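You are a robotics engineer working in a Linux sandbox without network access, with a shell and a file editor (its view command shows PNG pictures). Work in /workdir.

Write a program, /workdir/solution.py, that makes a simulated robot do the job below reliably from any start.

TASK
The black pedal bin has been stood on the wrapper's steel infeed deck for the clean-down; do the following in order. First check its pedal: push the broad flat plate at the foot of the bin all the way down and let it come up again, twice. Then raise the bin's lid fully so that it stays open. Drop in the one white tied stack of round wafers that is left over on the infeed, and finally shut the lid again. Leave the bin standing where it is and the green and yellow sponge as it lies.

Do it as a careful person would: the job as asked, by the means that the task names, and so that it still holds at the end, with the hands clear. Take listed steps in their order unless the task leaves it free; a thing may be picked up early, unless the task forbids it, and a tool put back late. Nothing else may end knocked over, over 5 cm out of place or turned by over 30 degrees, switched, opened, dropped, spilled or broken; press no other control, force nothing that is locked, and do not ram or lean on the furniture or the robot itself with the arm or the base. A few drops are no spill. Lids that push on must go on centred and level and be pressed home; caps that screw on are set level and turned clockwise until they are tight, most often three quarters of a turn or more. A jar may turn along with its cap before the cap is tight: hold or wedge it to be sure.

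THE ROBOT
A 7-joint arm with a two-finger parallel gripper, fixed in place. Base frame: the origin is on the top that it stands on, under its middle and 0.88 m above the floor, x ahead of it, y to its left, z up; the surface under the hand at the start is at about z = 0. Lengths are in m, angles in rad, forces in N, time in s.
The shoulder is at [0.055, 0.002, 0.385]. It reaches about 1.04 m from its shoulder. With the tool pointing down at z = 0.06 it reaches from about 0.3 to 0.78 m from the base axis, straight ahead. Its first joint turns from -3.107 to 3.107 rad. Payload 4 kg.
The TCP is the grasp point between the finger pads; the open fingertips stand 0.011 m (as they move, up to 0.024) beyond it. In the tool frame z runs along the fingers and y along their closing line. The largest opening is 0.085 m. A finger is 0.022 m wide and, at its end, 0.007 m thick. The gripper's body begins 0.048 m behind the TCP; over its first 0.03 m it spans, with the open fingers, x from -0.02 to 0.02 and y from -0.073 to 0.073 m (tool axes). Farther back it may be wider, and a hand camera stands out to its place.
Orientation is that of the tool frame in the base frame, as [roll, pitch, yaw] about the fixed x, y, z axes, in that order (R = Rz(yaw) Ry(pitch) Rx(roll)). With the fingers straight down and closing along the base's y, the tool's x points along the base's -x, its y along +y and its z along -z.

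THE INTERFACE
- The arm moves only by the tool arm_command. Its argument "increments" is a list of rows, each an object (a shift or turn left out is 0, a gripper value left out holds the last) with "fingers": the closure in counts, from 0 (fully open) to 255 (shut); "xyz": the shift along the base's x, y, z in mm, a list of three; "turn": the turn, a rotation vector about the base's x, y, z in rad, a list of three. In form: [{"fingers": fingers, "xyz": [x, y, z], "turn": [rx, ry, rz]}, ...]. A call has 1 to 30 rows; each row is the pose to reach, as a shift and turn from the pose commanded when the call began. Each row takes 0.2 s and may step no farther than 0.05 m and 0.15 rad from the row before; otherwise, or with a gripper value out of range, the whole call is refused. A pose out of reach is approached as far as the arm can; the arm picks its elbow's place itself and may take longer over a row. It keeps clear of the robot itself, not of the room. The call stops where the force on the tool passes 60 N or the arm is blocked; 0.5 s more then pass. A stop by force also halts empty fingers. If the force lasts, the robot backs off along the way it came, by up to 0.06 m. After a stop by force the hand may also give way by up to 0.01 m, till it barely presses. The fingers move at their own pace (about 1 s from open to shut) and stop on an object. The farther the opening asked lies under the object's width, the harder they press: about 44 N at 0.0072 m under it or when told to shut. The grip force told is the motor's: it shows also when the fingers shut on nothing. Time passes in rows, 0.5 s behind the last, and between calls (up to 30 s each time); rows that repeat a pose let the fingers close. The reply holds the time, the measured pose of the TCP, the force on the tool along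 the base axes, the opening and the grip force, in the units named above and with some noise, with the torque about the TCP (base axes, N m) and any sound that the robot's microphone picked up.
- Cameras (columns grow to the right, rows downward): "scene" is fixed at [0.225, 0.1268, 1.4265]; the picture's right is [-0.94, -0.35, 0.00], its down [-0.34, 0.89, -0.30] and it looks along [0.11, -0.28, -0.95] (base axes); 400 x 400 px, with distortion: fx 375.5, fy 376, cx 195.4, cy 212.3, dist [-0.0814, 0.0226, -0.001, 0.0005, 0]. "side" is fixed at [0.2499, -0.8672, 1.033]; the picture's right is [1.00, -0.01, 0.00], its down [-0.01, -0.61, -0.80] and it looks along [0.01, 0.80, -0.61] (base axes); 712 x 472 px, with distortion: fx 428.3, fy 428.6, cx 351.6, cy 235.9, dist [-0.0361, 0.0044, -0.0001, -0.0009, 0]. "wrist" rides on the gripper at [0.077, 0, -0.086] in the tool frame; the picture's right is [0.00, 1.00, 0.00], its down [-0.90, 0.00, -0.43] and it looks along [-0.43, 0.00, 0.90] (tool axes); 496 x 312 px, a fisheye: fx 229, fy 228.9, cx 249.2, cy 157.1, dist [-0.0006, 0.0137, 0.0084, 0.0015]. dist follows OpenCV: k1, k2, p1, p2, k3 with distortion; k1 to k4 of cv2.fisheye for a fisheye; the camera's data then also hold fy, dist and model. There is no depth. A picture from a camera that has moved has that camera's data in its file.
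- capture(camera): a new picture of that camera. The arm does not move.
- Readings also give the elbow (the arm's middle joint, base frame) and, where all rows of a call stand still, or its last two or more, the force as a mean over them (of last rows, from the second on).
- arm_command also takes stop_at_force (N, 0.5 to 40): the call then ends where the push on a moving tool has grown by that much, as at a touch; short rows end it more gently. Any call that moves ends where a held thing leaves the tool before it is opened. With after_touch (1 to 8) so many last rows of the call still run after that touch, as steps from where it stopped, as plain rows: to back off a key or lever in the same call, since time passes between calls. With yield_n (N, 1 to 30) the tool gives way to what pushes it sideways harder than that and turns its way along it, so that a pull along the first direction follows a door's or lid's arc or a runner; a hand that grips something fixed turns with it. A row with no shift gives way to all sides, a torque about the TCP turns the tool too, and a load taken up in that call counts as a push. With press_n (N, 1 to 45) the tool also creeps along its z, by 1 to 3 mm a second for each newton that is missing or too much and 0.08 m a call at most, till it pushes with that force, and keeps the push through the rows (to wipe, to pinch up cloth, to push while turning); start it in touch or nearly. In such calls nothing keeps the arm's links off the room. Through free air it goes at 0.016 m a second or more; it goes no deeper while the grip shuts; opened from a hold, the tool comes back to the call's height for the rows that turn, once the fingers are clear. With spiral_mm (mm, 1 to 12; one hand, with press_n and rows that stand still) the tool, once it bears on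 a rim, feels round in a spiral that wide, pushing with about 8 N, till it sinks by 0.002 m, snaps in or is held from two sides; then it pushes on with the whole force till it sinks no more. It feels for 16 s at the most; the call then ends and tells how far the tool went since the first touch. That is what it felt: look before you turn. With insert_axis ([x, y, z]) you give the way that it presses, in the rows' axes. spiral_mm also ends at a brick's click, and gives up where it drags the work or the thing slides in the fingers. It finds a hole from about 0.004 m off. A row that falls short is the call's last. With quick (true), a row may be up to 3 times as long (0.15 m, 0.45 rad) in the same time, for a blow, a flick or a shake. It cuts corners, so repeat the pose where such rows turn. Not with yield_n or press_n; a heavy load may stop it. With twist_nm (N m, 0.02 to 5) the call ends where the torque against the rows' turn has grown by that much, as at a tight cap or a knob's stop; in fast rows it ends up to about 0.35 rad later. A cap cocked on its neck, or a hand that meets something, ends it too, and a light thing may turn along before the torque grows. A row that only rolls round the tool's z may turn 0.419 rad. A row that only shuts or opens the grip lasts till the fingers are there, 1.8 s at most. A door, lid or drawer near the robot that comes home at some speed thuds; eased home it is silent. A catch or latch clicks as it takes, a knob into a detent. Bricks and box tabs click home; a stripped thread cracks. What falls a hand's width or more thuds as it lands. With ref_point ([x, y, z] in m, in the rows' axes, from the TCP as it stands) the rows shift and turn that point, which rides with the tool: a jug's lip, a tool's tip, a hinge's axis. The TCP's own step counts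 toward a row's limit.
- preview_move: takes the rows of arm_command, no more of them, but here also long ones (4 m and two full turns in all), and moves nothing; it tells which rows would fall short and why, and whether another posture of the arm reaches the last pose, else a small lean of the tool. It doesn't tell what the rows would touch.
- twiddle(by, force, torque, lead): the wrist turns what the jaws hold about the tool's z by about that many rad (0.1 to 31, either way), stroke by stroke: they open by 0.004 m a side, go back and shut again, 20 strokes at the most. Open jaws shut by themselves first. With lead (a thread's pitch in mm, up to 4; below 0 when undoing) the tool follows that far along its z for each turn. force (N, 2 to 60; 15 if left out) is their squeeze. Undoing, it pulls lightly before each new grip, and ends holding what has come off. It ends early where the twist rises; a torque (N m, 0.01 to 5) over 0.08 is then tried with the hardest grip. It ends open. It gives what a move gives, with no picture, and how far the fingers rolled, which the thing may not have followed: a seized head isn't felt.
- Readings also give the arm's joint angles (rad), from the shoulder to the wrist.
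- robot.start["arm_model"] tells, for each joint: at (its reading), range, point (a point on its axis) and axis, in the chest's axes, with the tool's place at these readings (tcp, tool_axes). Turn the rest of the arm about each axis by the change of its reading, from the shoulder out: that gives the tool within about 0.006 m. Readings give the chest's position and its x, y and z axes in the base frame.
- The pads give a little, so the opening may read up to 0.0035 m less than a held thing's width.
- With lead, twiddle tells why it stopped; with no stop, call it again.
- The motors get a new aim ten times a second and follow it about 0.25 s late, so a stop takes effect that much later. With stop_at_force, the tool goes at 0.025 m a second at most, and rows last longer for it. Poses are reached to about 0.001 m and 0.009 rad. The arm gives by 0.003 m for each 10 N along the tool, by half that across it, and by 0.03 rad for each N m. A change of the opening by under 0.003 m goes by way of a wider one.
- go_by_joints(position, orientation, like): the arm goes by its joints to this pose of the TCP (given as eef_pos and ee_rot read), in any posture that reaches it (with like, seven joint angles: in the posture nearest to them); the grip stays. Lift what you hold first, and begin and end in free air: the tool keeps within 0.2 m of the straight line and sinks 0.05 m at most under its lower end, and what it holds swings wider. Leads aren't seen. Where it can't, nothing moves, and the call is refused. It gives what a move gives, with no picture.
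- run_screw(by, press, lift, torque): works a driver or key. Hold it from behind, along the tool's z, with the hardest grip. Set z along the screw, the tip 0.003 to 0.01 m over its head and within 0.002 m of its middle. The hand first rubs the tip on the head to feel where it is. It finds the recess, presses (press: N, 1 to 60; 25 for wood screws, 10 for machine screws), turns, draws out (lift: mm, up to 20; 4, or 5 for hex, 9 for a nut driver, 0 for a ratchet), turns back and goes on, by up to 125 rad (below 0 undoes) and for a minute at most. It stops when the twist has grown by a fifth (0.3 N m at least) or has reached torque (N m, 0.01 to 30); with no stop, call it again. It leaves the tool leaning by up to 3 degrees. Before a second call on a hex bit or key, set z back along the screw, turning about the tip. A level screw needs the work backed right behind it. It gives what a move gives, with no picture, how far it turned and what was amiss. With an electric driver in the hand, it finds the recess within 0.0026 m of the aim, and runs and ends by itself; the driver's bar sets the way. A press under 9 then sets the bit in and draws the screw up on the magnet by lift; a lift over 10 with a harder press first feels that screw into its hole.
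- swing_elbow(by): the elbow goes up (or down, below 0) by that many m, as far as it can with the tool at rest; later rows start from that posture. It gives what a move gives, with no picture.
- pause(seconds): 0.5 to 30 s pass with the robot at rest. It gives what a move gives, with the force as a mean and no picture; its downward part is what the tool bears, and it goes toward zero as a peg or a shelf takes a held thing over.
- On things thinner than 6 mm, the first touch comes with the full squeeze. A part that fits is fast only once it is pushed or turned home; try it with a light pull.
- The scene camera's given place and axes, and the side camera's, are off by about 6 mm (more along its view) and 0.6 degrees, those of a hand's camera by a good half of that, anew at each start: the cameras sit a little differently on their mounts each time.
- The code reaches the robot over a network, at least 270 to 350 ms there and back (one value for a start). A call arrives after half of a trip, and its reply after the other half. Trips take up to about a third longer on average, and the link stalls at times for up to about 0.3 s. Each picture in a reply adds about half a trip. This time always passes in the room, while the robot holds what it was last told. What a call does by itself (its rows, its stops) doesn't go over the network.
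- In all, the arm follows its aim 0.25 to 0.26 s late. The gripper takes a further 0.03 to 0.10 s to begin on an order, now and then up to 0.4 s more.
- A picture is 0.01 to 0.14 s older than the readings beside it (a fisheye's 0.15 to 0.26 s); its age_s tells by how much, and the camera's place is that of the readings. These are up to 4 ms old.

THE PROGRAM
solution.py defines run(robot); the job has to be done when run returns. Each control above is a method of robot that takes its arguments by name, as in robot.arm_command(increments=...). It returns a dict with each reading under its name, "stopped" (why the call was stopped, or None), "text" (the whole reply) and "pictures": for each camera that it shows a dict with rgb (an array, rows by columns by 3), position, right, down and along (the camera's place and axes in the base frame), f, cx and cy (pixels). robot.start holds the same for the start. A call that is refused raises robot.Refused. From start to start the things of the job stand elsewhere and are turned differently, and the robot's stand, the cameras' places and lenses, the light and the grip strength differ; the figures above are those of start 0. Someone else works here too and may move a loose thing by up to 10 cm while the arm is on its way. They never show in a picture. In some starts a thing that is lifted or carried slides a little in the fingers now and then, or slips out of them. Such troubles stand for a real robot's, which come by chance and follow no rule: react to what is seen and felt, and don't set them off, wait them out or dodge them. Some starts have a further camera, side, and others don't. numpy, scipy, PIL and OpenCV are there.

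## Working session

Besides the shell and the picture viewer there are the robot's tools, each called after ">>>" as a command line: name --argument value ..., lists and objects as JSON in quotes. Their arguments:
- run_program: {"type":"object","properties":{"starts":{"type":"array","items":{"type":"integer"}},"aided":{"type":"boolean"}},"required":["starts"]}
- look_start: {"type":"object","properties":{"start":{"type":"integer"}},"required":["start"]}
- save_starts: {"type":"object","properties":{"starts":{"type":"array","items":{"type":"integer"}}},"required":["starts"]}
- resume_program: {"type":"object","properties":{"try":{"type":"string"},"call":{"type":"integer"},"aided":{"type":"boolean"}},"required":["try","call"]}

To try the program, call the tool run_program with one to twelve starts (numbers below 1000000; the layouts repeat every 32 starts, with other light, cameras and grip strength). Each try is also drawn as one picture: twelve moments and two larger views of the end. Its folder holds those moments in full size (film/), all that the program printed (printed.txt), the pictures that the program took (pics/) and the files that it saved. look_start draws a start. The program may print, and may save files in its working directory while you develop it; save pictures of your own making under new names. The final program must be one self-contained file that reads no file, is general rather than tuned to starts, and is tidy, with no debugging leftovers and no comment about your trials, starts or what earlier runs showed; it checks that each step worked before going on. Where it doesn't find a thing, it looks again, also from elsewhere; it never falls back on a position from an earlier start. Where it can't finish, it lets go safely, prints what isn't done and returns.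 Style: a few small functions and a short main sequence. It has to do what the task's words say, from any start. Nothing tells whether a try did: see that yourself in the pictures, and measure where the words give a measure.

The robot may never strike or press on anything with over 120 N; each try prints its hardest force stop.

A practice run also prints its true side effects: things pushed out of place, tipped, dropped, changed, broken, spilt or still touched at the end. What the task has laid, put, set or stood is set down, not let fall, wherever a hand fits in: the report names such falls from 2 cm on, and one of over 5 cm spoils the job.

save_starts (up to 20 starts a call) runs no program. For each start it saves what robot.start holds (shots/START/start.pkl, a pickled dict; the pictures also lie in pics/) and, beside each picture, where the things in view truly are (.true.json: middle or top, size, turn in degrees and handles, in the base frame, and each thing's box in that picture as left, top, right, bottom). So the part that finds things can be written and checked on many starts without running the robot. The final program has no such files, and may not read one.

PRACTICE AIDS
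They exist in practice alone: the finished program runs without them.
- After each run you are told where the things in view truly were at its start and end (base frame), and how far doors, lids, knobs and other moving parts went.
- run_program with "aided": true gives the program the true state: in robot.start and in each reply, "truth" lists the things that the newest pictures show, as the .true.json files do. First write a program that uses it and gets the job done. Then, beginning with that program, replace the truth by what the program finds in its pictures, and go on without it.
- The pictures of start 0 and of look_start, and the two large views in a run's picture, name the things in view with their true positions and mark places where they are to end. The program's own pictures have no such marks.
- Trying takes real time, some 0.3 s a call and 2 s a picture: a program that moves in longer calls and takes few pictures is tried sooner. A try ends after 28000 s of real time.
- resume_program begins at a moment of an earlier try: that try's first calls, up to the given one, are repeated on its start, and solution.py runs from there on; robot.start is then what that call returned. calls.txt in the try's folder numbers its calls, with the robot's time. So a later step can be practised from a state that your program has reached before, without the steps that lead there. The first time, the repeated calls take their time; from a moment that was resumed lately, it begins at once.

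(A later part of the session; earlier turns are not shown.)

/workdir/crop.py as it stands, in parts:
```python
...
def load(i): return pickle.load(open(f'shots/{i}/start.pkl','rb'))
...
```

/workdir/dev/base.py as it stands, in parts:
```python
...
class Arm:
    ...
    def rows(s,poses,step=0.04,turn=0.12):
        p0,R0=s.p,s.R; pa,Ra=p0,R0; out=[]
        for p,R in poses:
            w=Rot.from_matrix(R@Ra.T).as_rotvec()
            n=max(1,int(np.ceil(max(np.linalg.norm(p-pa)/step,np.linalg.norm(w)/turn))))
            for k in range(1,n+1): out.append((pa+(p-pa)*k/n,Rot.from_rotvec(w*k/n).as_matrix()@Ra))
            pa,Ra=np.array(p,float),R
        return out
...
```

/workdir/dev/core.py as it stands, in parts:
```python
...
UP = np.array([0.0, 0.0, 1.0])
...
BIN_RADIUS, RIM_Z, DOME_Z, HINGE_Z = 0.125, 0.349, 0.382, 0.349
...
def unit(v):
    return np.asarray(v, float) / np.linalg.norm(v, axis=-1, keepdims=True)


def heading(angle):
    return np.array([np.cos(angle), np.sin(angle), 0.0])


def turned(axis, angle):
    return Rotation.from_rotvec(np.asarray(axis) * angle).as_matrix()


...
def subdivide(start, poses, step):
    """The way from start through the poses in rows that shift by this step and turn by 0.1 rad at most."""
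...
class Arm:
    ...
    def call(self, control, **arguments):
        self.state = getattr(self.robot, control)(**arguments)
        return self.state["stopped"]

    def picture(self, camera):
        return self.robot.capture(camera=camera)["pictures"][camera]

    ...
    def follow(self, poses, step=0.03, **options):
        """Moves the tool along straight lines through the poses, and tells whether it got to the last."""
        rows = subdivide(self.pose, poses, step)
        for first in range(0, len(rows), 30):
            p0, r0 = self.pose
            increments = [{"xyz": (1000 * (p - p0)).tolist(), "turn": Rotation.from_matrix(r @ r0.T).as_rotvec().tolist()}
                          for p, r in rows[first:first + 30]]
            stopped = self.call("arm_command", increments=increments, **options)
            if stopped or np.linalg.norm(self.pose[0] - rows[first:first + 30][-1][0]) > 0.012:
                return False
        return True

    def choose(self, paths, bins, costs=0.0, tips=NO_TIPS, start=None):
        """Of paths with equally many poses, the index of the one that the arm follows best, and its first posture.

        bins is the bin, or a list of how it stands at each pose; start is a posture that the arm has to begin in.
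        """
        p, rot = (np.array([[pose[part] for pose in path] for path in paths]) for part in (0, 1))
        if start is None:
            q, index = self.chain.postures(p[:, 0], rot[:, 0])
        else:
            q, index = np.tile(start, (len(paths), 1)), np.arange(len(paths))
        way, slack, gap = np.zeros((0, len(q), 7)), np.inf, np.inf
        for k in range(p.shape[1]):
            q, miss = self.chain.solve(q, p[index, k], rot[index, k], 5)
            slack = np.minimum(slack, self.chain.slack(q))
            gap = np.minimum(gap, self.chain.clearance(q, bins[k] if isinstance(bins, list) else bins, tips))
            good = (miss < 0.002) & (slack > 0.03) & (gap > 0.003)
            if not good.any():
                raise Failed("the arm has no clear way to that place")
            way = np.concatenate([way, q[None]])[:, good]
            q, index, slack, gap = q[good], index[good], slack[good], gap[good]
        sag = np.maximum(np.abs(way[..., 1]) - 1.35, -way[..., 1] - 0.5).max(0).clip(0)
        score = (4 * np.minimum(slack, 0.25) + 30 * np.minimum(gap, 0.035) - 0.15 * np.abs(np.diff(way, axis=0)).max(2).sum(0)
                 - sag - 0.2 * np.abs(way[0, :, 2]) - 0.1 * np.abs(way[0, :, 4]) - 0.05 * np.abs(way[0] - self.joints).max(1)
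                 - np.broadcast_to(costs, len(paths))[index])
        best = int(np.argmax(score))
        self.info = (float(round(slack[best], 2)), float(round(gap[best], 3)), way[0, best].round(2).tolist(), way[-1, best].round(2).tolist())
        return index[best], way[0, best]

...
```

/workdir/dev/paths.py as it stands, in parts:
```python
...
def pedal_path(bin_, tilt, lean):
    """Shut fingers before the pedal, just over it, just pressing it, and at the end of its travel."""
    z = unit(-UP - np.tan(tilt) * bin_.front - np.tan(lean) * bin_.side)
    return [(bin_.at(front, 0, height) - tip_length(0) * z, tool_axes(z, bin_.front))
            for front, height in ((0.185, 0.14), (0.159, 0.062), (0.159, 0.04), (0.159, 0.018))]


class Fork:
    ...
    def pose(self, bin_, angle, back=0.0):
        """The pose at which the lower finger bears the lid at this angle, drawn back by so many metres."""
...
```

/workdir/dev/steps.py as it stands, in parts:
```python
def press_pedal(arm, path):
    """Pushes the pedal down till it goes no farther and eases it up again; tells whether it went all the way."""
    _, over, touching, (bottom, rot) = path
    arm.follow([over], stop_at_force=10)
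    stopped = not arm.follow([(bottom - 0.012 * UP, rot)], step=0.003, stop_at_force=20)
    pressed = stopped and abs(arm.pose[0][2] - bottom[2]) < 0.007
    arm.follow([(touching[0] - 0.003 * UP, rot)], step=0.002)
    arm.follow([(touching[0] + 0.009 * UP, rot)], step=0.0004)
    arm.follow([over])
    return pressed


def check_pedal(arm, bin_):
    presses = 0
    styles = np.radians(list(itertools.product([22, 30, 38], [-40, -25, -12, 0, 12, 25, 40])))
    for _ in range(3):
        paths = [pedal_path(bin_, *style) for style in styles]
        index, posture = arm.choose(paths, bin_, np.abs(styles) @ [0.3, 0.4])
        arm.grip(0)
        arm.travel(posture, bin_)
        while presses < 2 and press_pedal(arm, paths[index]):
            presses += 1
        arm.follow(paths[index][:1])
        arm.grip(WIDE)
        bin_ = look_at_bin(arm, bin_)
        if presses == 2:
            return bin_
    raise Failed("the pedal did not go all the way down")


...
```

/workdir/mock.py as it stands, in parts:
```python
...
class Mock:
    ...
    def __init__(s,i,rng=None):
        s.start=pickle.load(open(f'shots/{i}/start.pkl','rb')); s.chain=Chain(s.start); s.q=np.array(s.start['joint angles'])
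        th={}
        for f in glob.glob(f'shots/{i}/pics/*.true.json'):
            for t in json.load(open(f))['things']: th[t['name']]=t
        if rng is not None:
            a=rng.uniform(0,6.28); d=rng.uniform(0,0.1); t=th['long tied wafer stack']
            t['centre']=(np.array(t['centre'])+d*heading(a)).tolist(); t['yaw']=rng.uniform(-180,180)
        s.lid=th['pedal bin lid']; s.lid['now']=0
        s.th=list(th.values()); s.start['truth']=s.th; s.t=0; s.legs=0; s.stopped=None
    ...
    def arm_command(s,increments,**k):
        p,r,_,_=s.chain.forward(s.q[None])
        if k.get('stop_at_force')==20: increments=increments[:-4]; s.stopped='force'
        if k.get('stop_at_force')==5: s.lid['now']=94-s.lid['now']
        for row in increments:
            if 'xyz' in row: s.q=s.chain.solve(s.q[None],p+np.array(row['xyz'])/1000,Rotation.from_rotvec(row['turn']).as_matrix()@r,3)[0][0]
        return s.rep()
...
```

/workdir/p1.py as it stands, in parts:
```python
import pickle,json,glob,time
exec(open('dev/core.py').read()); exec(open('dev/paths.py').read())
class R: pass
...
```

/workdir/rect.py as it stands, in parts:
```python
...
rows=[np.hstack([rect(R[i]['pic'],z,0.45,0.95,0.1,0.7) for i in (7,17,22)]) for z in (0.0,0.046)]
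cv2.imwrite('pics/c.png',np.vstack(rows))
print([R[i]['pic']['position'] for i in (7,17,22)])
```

```bash
cd /workdir && python - <<'E'
s=open('dev/core.py').read()
old=s[s.index("        rows = subdivide(self.pose, poses, step)"):s.index("    def choose(")]
new='''        rows = [self.pose] + subdivide(self.pose, poses, step)
        for first in range(0, len(rows) - 1, 30):
            (p0, r0), *part = rows[first:first + 31]
            increments = [{"xyz": (1000 * (p - p0)).tolist(), "turn": Rotation.from_matrix(r @ r0.T).as_rotvec().tolist()}
                          for p, r in part]
            if self.call("arm_command", increments=increments, **options) or np.linalg.norm(self.pose[0] - part[-1][0]) > 0.015:
                return False
        return True

'''
open('dev/core.py','w').write(s.replace(old,new))
s=open('dev/steps.py').read()
old=s[s.index("    _, over, touching"):s.index("def check_pedal")]
new='''    _, over, (bottom, rot) = path
    arm.follow([over], stop_at_force=10)
    arm.follow([(bottom - 0.025 * UP, rot)], step=0.003, stop_at_force=20)
    pressed = abs(arm.pose[0][2] - bottom[2]) < 0.007
    arm.follow([over], step=0.0015)
    return pressed


'''
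open('dev/steps.py','w').write(s.replace(old,new))
s=open('dev/paths.py').read().replace(" (0.159, 0.04),","").replace("just over it, just pressing it, and","just over it, and")
open('dev/paths.py','w').write(s)
s=open('mock.py').read().replace("increments[:-4]","increments[:-8]"); open('mock.py','w').write(s)
E
cat > data.py <<'E'
import pickle,glob,json,numpy as np
def runs(pat='0'):
    for f in sorted(glob.glob(f'runs/{pat}*/rec.pkl')): yield f.split('/')[1],pickle.load(open(f,'rb'))
def tbin(T):
    u=np.array(T['pedal']['centre'])-T['pedal']['pivot']
    return np.array([*T['pedal bin']['centre'][:2],np.arctan2(u[1],u[0]),np.radians(T['pedal bin lid']['now'])])
def tstack(T):
    s=T['long tied wafer stack']; return np.array([*s['centre'],np.radians(s['yaw'])])
def start(i):
    s=pickle.load(open(f'shots/{i}/start.pkl','rb')); th={}
    for f in glob.glob(f'shots/{i}/pics/*.true.json'):
        for t in json.load(open(f))['things']: th[t['name']]=t
    b=th['pedal bin']; return s,np.array([*b['centre'][:2],np.radians(b['yaw']-90),0]),tstack(th)
def montage(ims,cols,sc=1,gamma=0.6):
    import cv2
    o=[]
    for im,name in ims:
        im=(255*(im[...,::-1]/255.)**gamma).astype(np.uint8); im=cv2.resize(im,None,fx=sc,fy=sc,interpolation=cv2.INTER_CUBIC if sc>1 else cv2.INTER_AREA)
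        cv2.putText(im,name,(5,15),0,0.5,(0,255,255),1); o.append(im)
    h=max(a.shape[0] for a in o); w=max(a.shape[1] for a in o)
    out=np.zeros((h*((len(o)+cols-1)//cols),w*cols,3),np.uint8)
    for j,a in enumerate(o): out[j//cols*h:j//cols*h+a.shape[0],j%cols*w:j%cols*w+a.shape[1]]=a
    cv2.imwrite('pics/c.png',out)
E
python - <<'E'
import sys; sys.path.insert(0,'/workdir')
from data import *
ims=[]
for n,R in runs():
    if n in('007_start3','010_start21','010_start27','008_start9'):
        W=[r for r in R if r['cam']=='wrist']
        lid=[r for r in W if r['truth']['pedal bin lid']['now']>80][0]
        ims+=[(W[0]['pic']['rgb'],n),(W[1]['pic']['rgb'],''),(lid['pic']['rgb'],'')]
montage(ims,3)
E
```

```text
(no output)
```

View /workdir/pics/c.png

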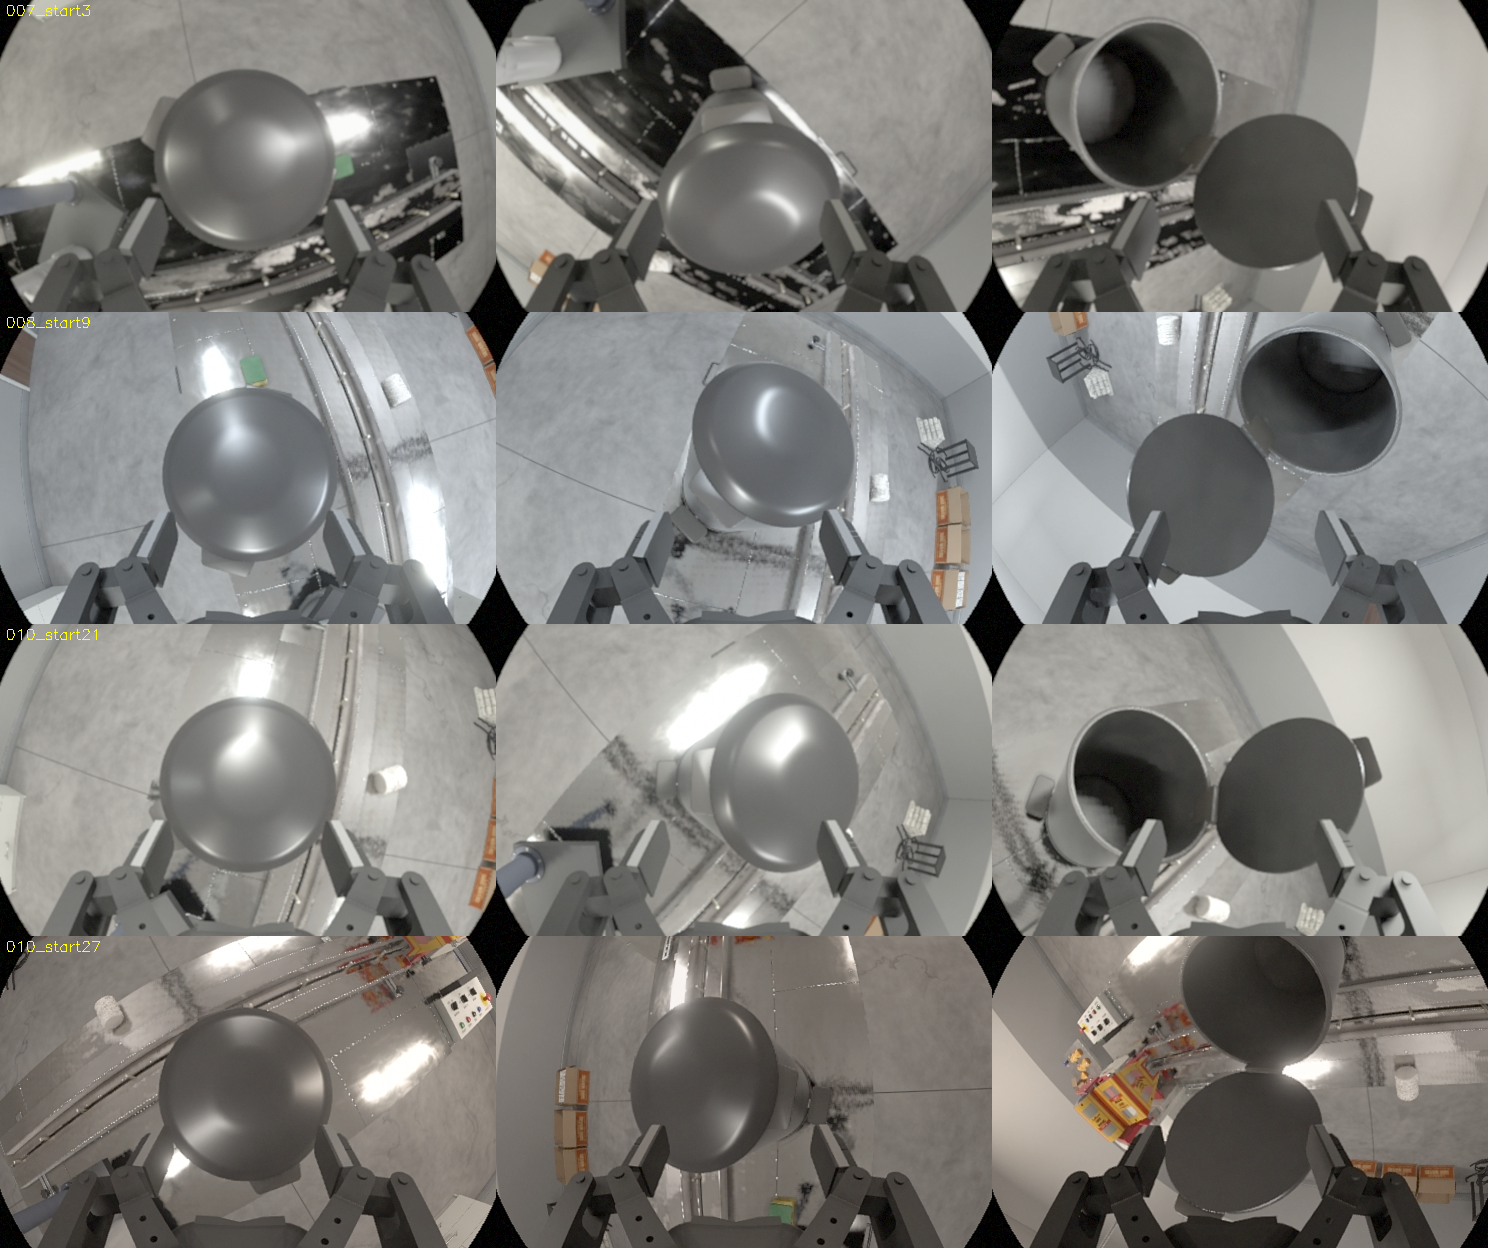

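```bash
cd /workdir && cat > dev/sight.py <<'E'


class Sight:
    """A picture with its camera, and the thin edges in it."""

    def __init__(self, picture):
        self.camera = picture
        self.position = np.array(picture["position"])
        self.grey = np.sqrt(picture["rgb"].mean(2).astype(np.float32))
        smooth = cv2.GaussianBlur(self.grey, (0, 0), 0.8)
        dx, dy = cv2.Sobel(smooth, -1, 1, 0), cv2.Sobel(smooth, -1, 0, 1)
        slope = np.hypot(dx, dy) + 1e-6
        ridges = cv2.Canny((1000 * dx).astype(np.int16), (1000 * dy).astype(np.int16), 1, 1, L2gradient=True) > 0
        weight = ridges / (slope ** 2 + (TAU * np.median(slope)) ** 2)
        # An edge's direction is kept as a doubled angle, so that its polarity is lost and clutter cancels out.
        self.edges = np.dstack([weight * (dy * dy - dx * dx), weight * -2 * dx * dy]).astype(np.float32)

    def project(self, points):
        camera, k = self.camera, self.camera["dist"]
        x, y, z = ((points - self.position) @ camera[axis] for axis in ("right", "down", "along"))
        if camera["model"] == "fisheye":
            off = np.hypot(x, y) + 1e-9
            angle = np.arctan2(off, z)
            scale = angle * np.polyval([*k[::-1], 1], angle ** 2) / off
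        else:
            z = np.maximum(z, 1e-6)
            scale = np.polyval([k[1], k[0], 1], ((x * x + y * y) / z ** 2).clip(max=1.5)) / z
        return np.stack([camera["cx"] + camera["f"] * scale * x, camera["cy"] + camera["fy"] * scale * y], -1)

    def agreement(self, strokes, blur):
        """How well each of the strokes (pairs of points) lies along an edge: 1 on a clear one, 0 in clutter."""
        first, last = np.moveaxis(self.project(strokes), -2, 0)
        field = sample(2.5 * blur * cv2.GaussianBlur(self.edges, (0, 0), blur), (first + last) / 2)
        dx, dy = np.moveaxis(unit(last - first + 1e-9), -1, 0)
        return field[..., 0] * (dx * dx - dy * dy) + field[..., 1] * 2 * dx * dy


def sample(image, pixels):
    """The image's values at these pixels, 0 outside it."""
    flat = pixels.reshape(-1, pixels.shape[-2], 2).astype(np.float32)
    return cv2.remap(image, flat, None, cv2.INTER_LINEAR).reshape(pixels.shape[:-1] + image.shape[2:])


def strokes(*corners, pieces=1):
    """A line through the corners, cut into short strokes."""
    points = np.concatenate([np.linspace(a, b, pieces, endpoint=False) for a, b in zip(corners, corners[1:])] + [corners[-1:]])
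    return np.stack([points[:-1], points[1:]], 1)


def ring(radius, z, count=48):
    return strokes(*[radius * heading(a) + z * UP for a in np.linspace(0, 2 * np.pi, count + 1)])


def grid(*ranges):
    return np.array(list(itertools.product(*ranges)), float)
E
cat > t1.py <<'E'
from data import *
import time
TAU=4
for f in 'core sight'.split(): exec(open(f'dev/{f}.py').read())
G=grid(np.arange(-0.1,0.95,0.012),np.arange(-0.85,0.85,0.012),[0])
G=G[(np.linalg.norm(G,axis=1)>0.25)&(np.linalg.norm(G,axis=1)<0.95)]
for TAU in (2,4,8):
  out=[]
  for i in range(32):
    s,b,st=start(i); S={c:Sight(p) for c,p in s['pictures'].items()}
    A={c:S[c].agreement(G[:,None,None]+ring(0.125,0.352,36),bl).clip(max=1).mean(1) for c,bl in (('scene',2),('side',3),('wrist',4))}
    o=[]
    for sc in (A['scene'],A['scene']+A['side'],A['scene']+A['wrist']):
        d=np.linalg.norm(G[:,:2]-b[:2],axis=1); o+=[sc[d<0.03].max(),sc[d>0.05].max()]
    out.append(o+[d[np.argmax(A['scene'])]])
  out=np.array(out); print(TAU,'min ratio',(out[:,0:6:2]/out[:,1:6:2]).min(0).round(2),'min true',out[:,0].min().round(2),'max false',out[:,1].max().round(2),'err',out[:,6].max().round(3))
  print((out[:,0]/out[:,1]).round(1))
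E
time python t1.py
```

```text
2 min ratio [1.52 1.67 1.58] min true 0.61 max false 0.45 err 0.02
[2.  3.  2.6 2.  1.7 2.9 3.  2.2 2.4 2.  2.4 2.7 2.2 2.1 2.9 3.1 2.3 2.2
 2.5 2.1 2.5 2.1 2.1 2.7 2.6 2.3 1.8 2.2 2.6 1.5 1.9 2.6]
4 min ratio [1.45 1.73 1.44] min true 0.5 max false 0.43 err 0.02
[2.2 3.1 2.6 2.  1.8 3.  3.3 2.1 2.5 2.1 2.6 2.9 2.1 2.2 3.3 3.1 2.3 2.4
 2.8 2.3 2.4 2.2 2.1 2.6 2.8 2.3 1.7 2.2 2.7 1.4 1.8 2.8]
8 min ratio [1.39 1.76 1.29] min true 0.35 max false 0.36 err 0.046
[2.2 3.4 2.5 2.  1.8 3.1 3.8 2.2 2.5 2.3 2.7 3.  2.1 2.6 3.5 2.7 2.2 2.3
 3.  2.6 2.4 2.5 2.1 2.7 3.  2.3 1.4 2.2 2.7 1.4 1.6 3. ]
real	0m52.933s
user	0m50.734s
sys	0m3.330s
```

```bash
cd /workdir && cat > dev/binfit.py <<'E'


def outline(*corners, z, pieces):
    """Strokes round a part of the bin that is alike on both sides, from its corners on one side."""
    points = [(u, s, z) for u, s in corners] + [(u, -s, z) for u, s in corners[::-1]]
    return strokes(*np.array(points), pieces=pieces)


LID_RIM, MOUTH = ring(0.125, 0.352), ring(0.123, 0.347)
TAB = outline((0.124, 0.037), (0.143, 0.033), (0.145, 0.012), z=0.354, pieces=3)
PEDAL = outline((0.135, 0.046), (0.172, 0.046), (0.178, 0.036), (0.178, 0.012), z=0.044, pieces=2)


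def placed(part, states, on_lid):
    """The strokes of a part of the bin, for each of its states: x, y, yaw and the lid's angle."""
    hinge = np.array([-BIN_RADIUS, 0, HINGE_Z])
    swung = (part - hinge) @ turned([0, 1, 0], on_lid * states[:, 3:])[:, None] + hinge
    return swung @ turned(UP, -states[:, 2:3])[:, None] + (states[:, :3] * [1, 1, 0])[:, None, None]


def bin_match(sights, states, blur, parts):
    return sum(sight.agreement(placed(part, states, on_lid), blur).mean(1) * weight
               for sight in sights for part, on_lid, weight in parts) / len(sights)


def climb(score, guess, steps, blurs):
    """The best place near the guess, found on ever finer grids, and its score."""
    for level, blur in enumerate(blurs):
        tries = guess + grid(*[np.arange(-2, 3) * step / 1.6 ** level if step else [0] for step in steps])
        scores = score(tries, blur)
        guess = tries[np.argmax(scores)]
    return guess, scores.max()
E
cat > t2.py <<'E'
from data import *
TAU=3
for f in 'core sight binfit'.split(): exec(open(f'dev/{f}.py').read())
rng=np.random.default_rng(0)
wrap=lambda a:(a+np.pi)%(2*np.pi)-np.pi
for n,R in runs():
    W=[r for r in R if r['cam']=='wrist']; t=tbin(W[0]['truth']); top,front=Sight(W[0]['pic']),Sight(W[1]['pic'])
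    s,_,_=start(int(n.split('start')[1])); scene=Sight(s['pictures']['scene'])
    g=t+[*rng.uniform(-0.02,0.02,2),0,0]
    g,sc=climb(lambda x,b:bin_match([top],x,b,[(LID_RIM,1,1)]),g,[0.012,0.012,0,0],[5,3,2,1.5,1,1,1])
    Y=g+grid([0],[0],np.radians(np.arange(0,360,2)),[0]); d=np.abs(wrap(Y[:,2]-t[2]))
    o=[]
    for sc2 in (bin_match([top],Y,1.2,[(TAB,1,1)]),bin_match([scene],Y,1.5,[(TAB,1,1),(PEDAL,0,1)]),bin_match([front],Y,1.5,[(TAB,1,.5),(PEDAL,0,.5)])):
        o.append('%.2f/%.2f %4.0f'%(sc2[d<0.1].max(),sc2[d>0.3].max(),np.degrees(wrap(Y[np.argmax(sc2),2]-t[2]))))
    P=[(LID_RIM,1,.5),(TAB,1,.25),(PEDAL,0,.25)]
    f,sf=climb(lambda x,b:bin_match([front],x,b,P),g,[0.004,0.004,0.06,0],[3,2,1.5,1,1,1])
    h,sh=climb(lambda x,b:bin_match([top,front],x,b,P),g,[0.004,0.004,0.06,0],[3,2,1.5,1,1,1])
    print(n[4:],(1000*(g-t)[:2]).round(),'%.2f'%sc,'|',*o,'|',((f-t)[:3]*[1000,1000,57.3]).round(1),'%.2f'%sf,((h-t)[:3]*[1000,1000,57.3]).round(1))
E
time python t2.py
```

```text
start0 [  5. -11.] 0.71 | 0.87/0.14    0 0.37/0.62  -72 0.34/0.15   -2 | [ 0.4 -7.5  0.5] 0.51 [  3.5 -10.4   0. ]
start18 [3. 1.] 0.72 | 0.45/0.28    4 0.39/0.48   40 0.48/0.23    0 | [1.8 3.9 0.8] 0.52 [1.8 2.2 0.3]
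start3 [-3.  4.] 0.33 | 0.31/0.13    4 1.05/0.30    0 0.50/0.25    4 | [ 0.9 -3.5 -1.1] 0.40 [ 0.9 -7.2 -1. ]
start0 [  5. -10.] 0.74 | 0.85/0.18    0 0.37/0.62  -72 0.31/0.14   -2 | [ 0.6 -7.6  0.6] 0.50 [  3.9 -10.1   0.6]
start1 [4. 1.] 0.78 | 0.82/0.23    0 0.44/0.59  -22 0.43/0.14    0 | [2.5 2.6 0. ] 0.52 [ 3.1  1.7 -0.2]
start10 [ 2. -3.] 0.43 | 0.19/0.43  166 0.73/0.22   -2 0.27/0.25    0 | [ 4.6  1.4 -1. ] 0.39 [ 7.2  1.4 -1.7]
start11 [ 3. -2.] 0.70 | 0.50/0.26    0 0.26/0.38  158 0.44/0.17    0 | [ 2.8 -1.9 -0.3] 0.52 [ 3.  -1.9  0. ]
start12 [-5.  2.] 0.75 | 0.44/0.29    0 0.21/0.39 -180 0.35/0.20    2 | [-0.4  6.7  0. ] 0.37 [-4.5  3.4 -0.8]
start14 [5. 3.] 0.46 | 0.82/0.29    0 0.03/0.27  144 0.39/0.12    2 | [1.5 2.2 0.3] 0.46 [2.  2.9 0. ]
start2 [5. 6.] 0.39 | 0.40/0.14    2 0.73/0.38    8 0.34/0.13    2 | [-0.9  3.6  0. ] 0.38 [-1.5  3.6 -0.5]
start5 [ 0. -3.] 0.75 | 0.35/0.34    0 0.77/0.53    0 0.23/0.25  -76 | [ 3.1 -2.1 -0.8] 0.50 [ 2.  -2.4 -0.8]
start6 [4. 2.] 0.69 | 0.62/0.43    0 0.13/0.54   -8 0.35/0.15   -2 | [ 4.3  4.8 -0.5] 0.58 [ 4.4  3.9 -0.6]
start7 [ 4. -1.] 0.45 | 0.24/0.26 -170 0.58/0.55  -10 0.36/0.17    0 | [2.8 1.  0.3] 0.38 [2.5 0.6 0.6]
start8 [2. 0.] 0.57 | 0.58/0.43    0 0.84/0.88 -160 0.37/0.16    0 | [ 1.9  1.8 -0.3] 0.51 [ 1.8  1.6 -0.3]
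start9 [-1.  3.] 0.72 | 0.55/0.27    0 1.36/0.44    4 0.39/0.36    2 | [-1.4 -0.   0.3] 0.62 [-0.8  1.1  0.6]
start21 [-3.  2.] 0.65 | 0.23/0.23  -20 1.48/0.43    0 0.37/0.29    0 | [-0.6  0.6  0. ] 0.54 [-1.1  0.6 -0.6]
start22 [3. 3.] 0.70 | 0.47/0.25    0 0.89/0.78   -4 0.58/0.26    0 | [ 4.2  2.8 -0.2] 0.57 [ 3.4  3.2 -0.2]
start25 [5. 7.] 0.82 | 0.46/0.27    0 1.00/0.44    4 0.33/0.17    0 | [6.4 2.6 0. ] 0.54 [5.2 6.8 0. ]
start26 [3. 2.] 0.39 | 0.58/0.34   -2 0.36/0.41   54 0.37/0.25   -2 | [-4.5  3.6  1.1] 0.46 [-2.5  3.4  0.5]
start27 [-2.  4.] 0.55 | 0.59/0.17    0 0.64/0.45   -4 0.20/0.10    2 | [1.8 6.8 0.3] 0.44 [ 1.7  6.3 -1.9]
start28 [-2. -0.] 0.70 | 0.67/0.28    0 1.06/0.32    4 0.35/0.19    0 | [-0.8  2.4  0.3] 0.55 [-1.2  1.8  0.3]
start29 [-1.  8.] 0.38 | 0.32/0.14    2 1.24/0.59    4 0.30/0.20    2 | [-9.4 -3.4 -2.7] 0.30 [-3.1  9.5  2.5]
start30 [ 1. -3.] 0.31 | 0.60/0.18   -2 1.40/0.74    0 0.56/0.17    0 | [ 1.7 -1.3  0.3] 0.47 [ 1.7 -2.  -0.2]
start31 [1. 9.] 0.36 | 0.16/0.18  156 1.17/0.56    2 0.33/0.11    0 | [ 1.5  4.3 -1.3] 0.30 [-0.4  2.4 -1. ]
real	0m5.539s
user	0m5.583s
sys	0m0.263s
```

```bash
cd /workdir && cat > t3.py <<'E'
from data import *
TAU=3
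for f in 'core sight binfit'.split(): exec(open(f'dev/{f}.py').read())
ims=[]
for n,R in runs():
    if n not in ('008_start1','008_start0'): continue
    W=[r for r in R if r['cam']=='wrist' and r['gap']>0.084]
    im=np.mean([r['pic']['rgb'] for r in W],0).astype(np.uint8); r=W[0]; S=Sight(r['pic']); p,rot=r['pose']
    print(rot.T@(S.position-p),rot.T@r['pic']['along'],r['pic']['f'],r['pic']['cx'],r['pic']['cy'])
    im=cv2.resize(im[170:312,30:470],None,fx=4,fy=4,interpolation=cv2.INTER_CUBIC); im=np.clip(im*2.0,0,255).astype(np.uint8)
    for sg in (1,-1):
      for x in (0.011,-0.011):
        for y in (0.0425,0.0495):
          for z in (0.011,-0.0265):
            u=S.project(p+rot@[x,sg*y,z]); cv2.circle(im,(int((u[0]-30+.5)*4),int((u[1]-170+.5)*4)),3,(255,0,0) if x>0 else (0,255,0),-1)
    ims.append((im,n))
montage(ims,1,gamma=1)
E
python t3.py
```

```text
[ 0.07705469 -0.00140467 -0.08654658] [-4.31599339e-01 -5.41724806e-04  9.02127185e-01] 229.0 249.2 157.1
[ 0.07632781  0.00037967 -0.08728901] [-0.43088675 -0.00162362  0.9023969 ] 229.0 249.2 157.1
```

View /workdir/pics/c.png

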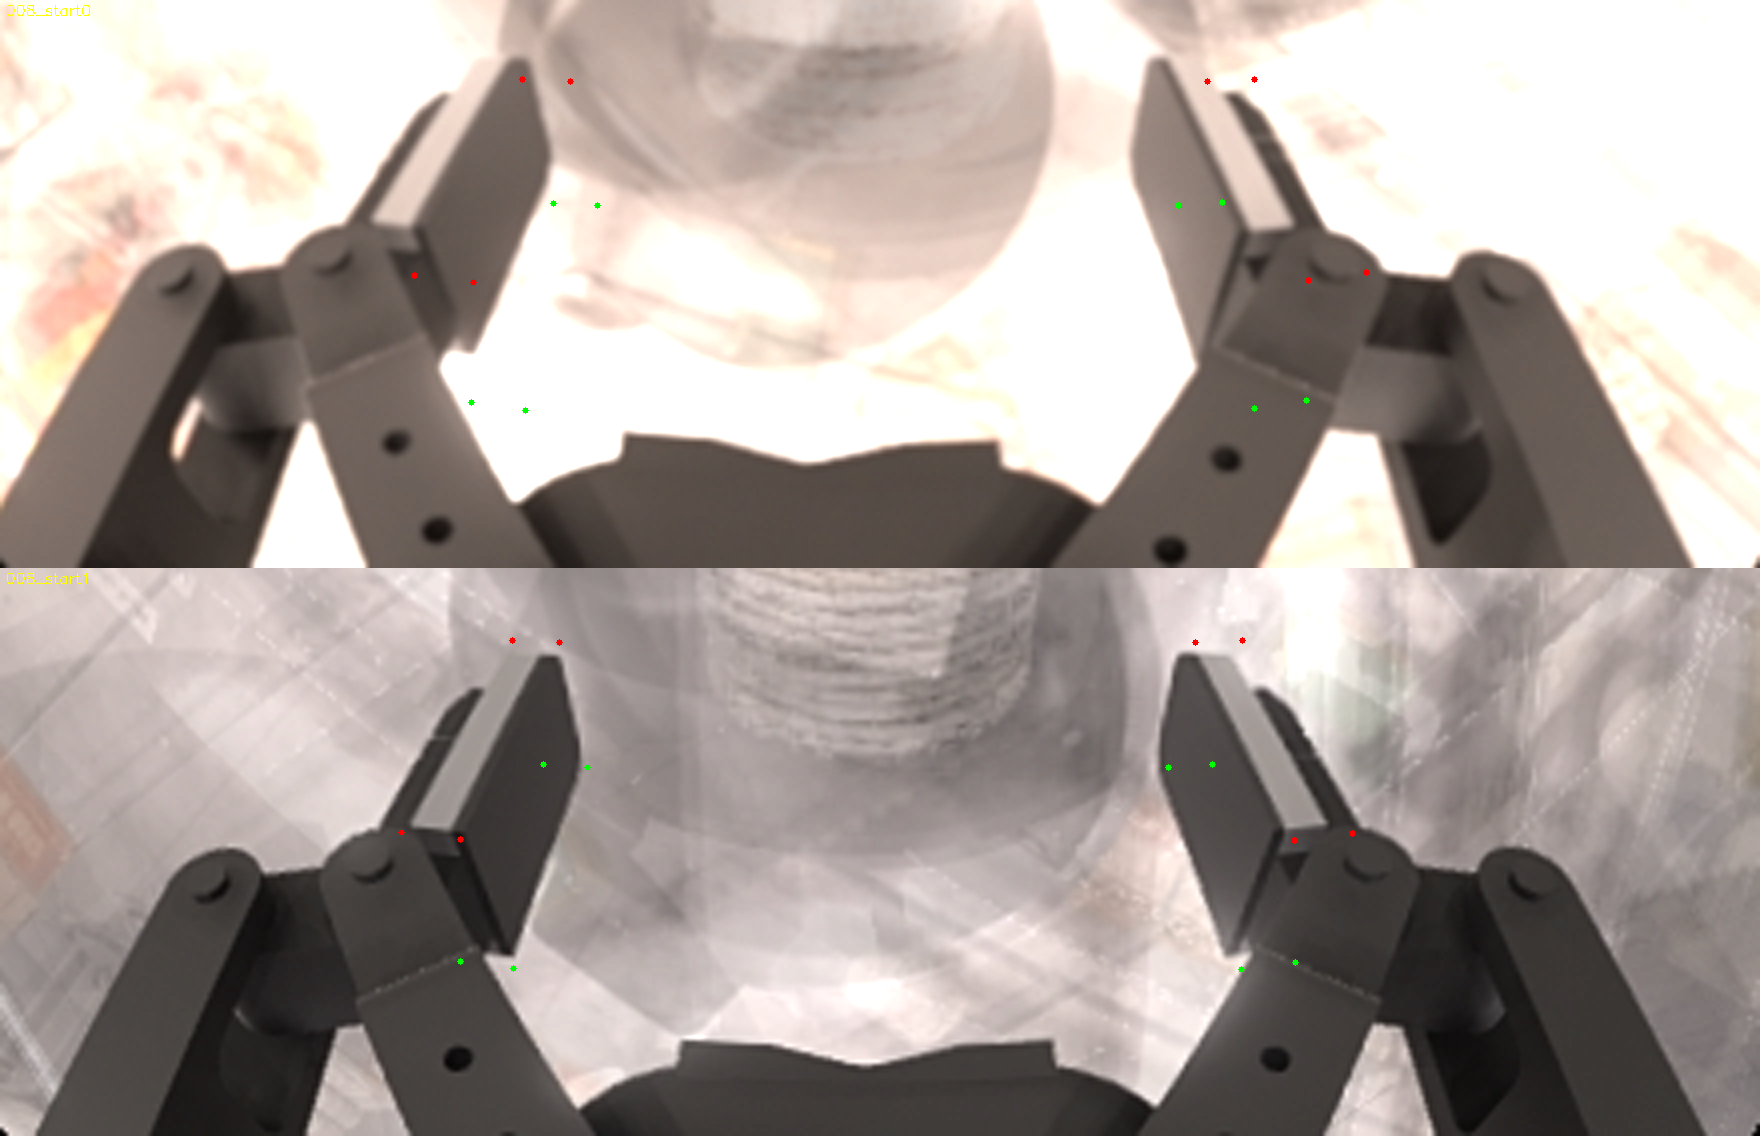

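```bash
cd /workdir && python - <<'E'
from data import *
from scipy.spatial.transform import Rotation
o=[]
for i in range(32):
    s,_,_=start(i); p=s['pictures']['wrist']; rot=Rotation.from_euler('xyz',s['ee_rot']).as_matrix()
    o.append([*(rot.T@(p['position']-np.array(s['eef_pos']))),*(rot.T@p['along']),*(rot.T@p['right']),p['f'],p['cx'],p['cy'],*p['rgb'].shape[:2],p['dist'][1]])
o=np.array(o); print(o.mean(0).round(4)); print(o.std(0).round(4))
print({(start(i)[0]['pictures']['scene']['rgb'].shape,start(i)[0]['pictures']['scene']['model'],start(i)[0]['pictures']['side']['rgb'].shape,start(i)[0]['pictures']['side']['model']) for i in range(32)})
E
```

```text
[ 7.690e-02  2.000e-04 -8.670e-02 -4.301e-01 -3.000e-04  9.028e-01
 -4.000e-04  1.000e+00  1.000e-04  2.290e+02  2.492e+02  1.571e+02
  3.120e+02  4.960e+02  1.370e-02]
[0.0007 0.0008 0.0002 0.0008 0.0012 0.0004 0.0011 0.     0.0012 0.
 0.     0.     0.     0.     0.    ]
{((400, 400, 3), 'radial', (472, 712, 3), 'radial')}
```

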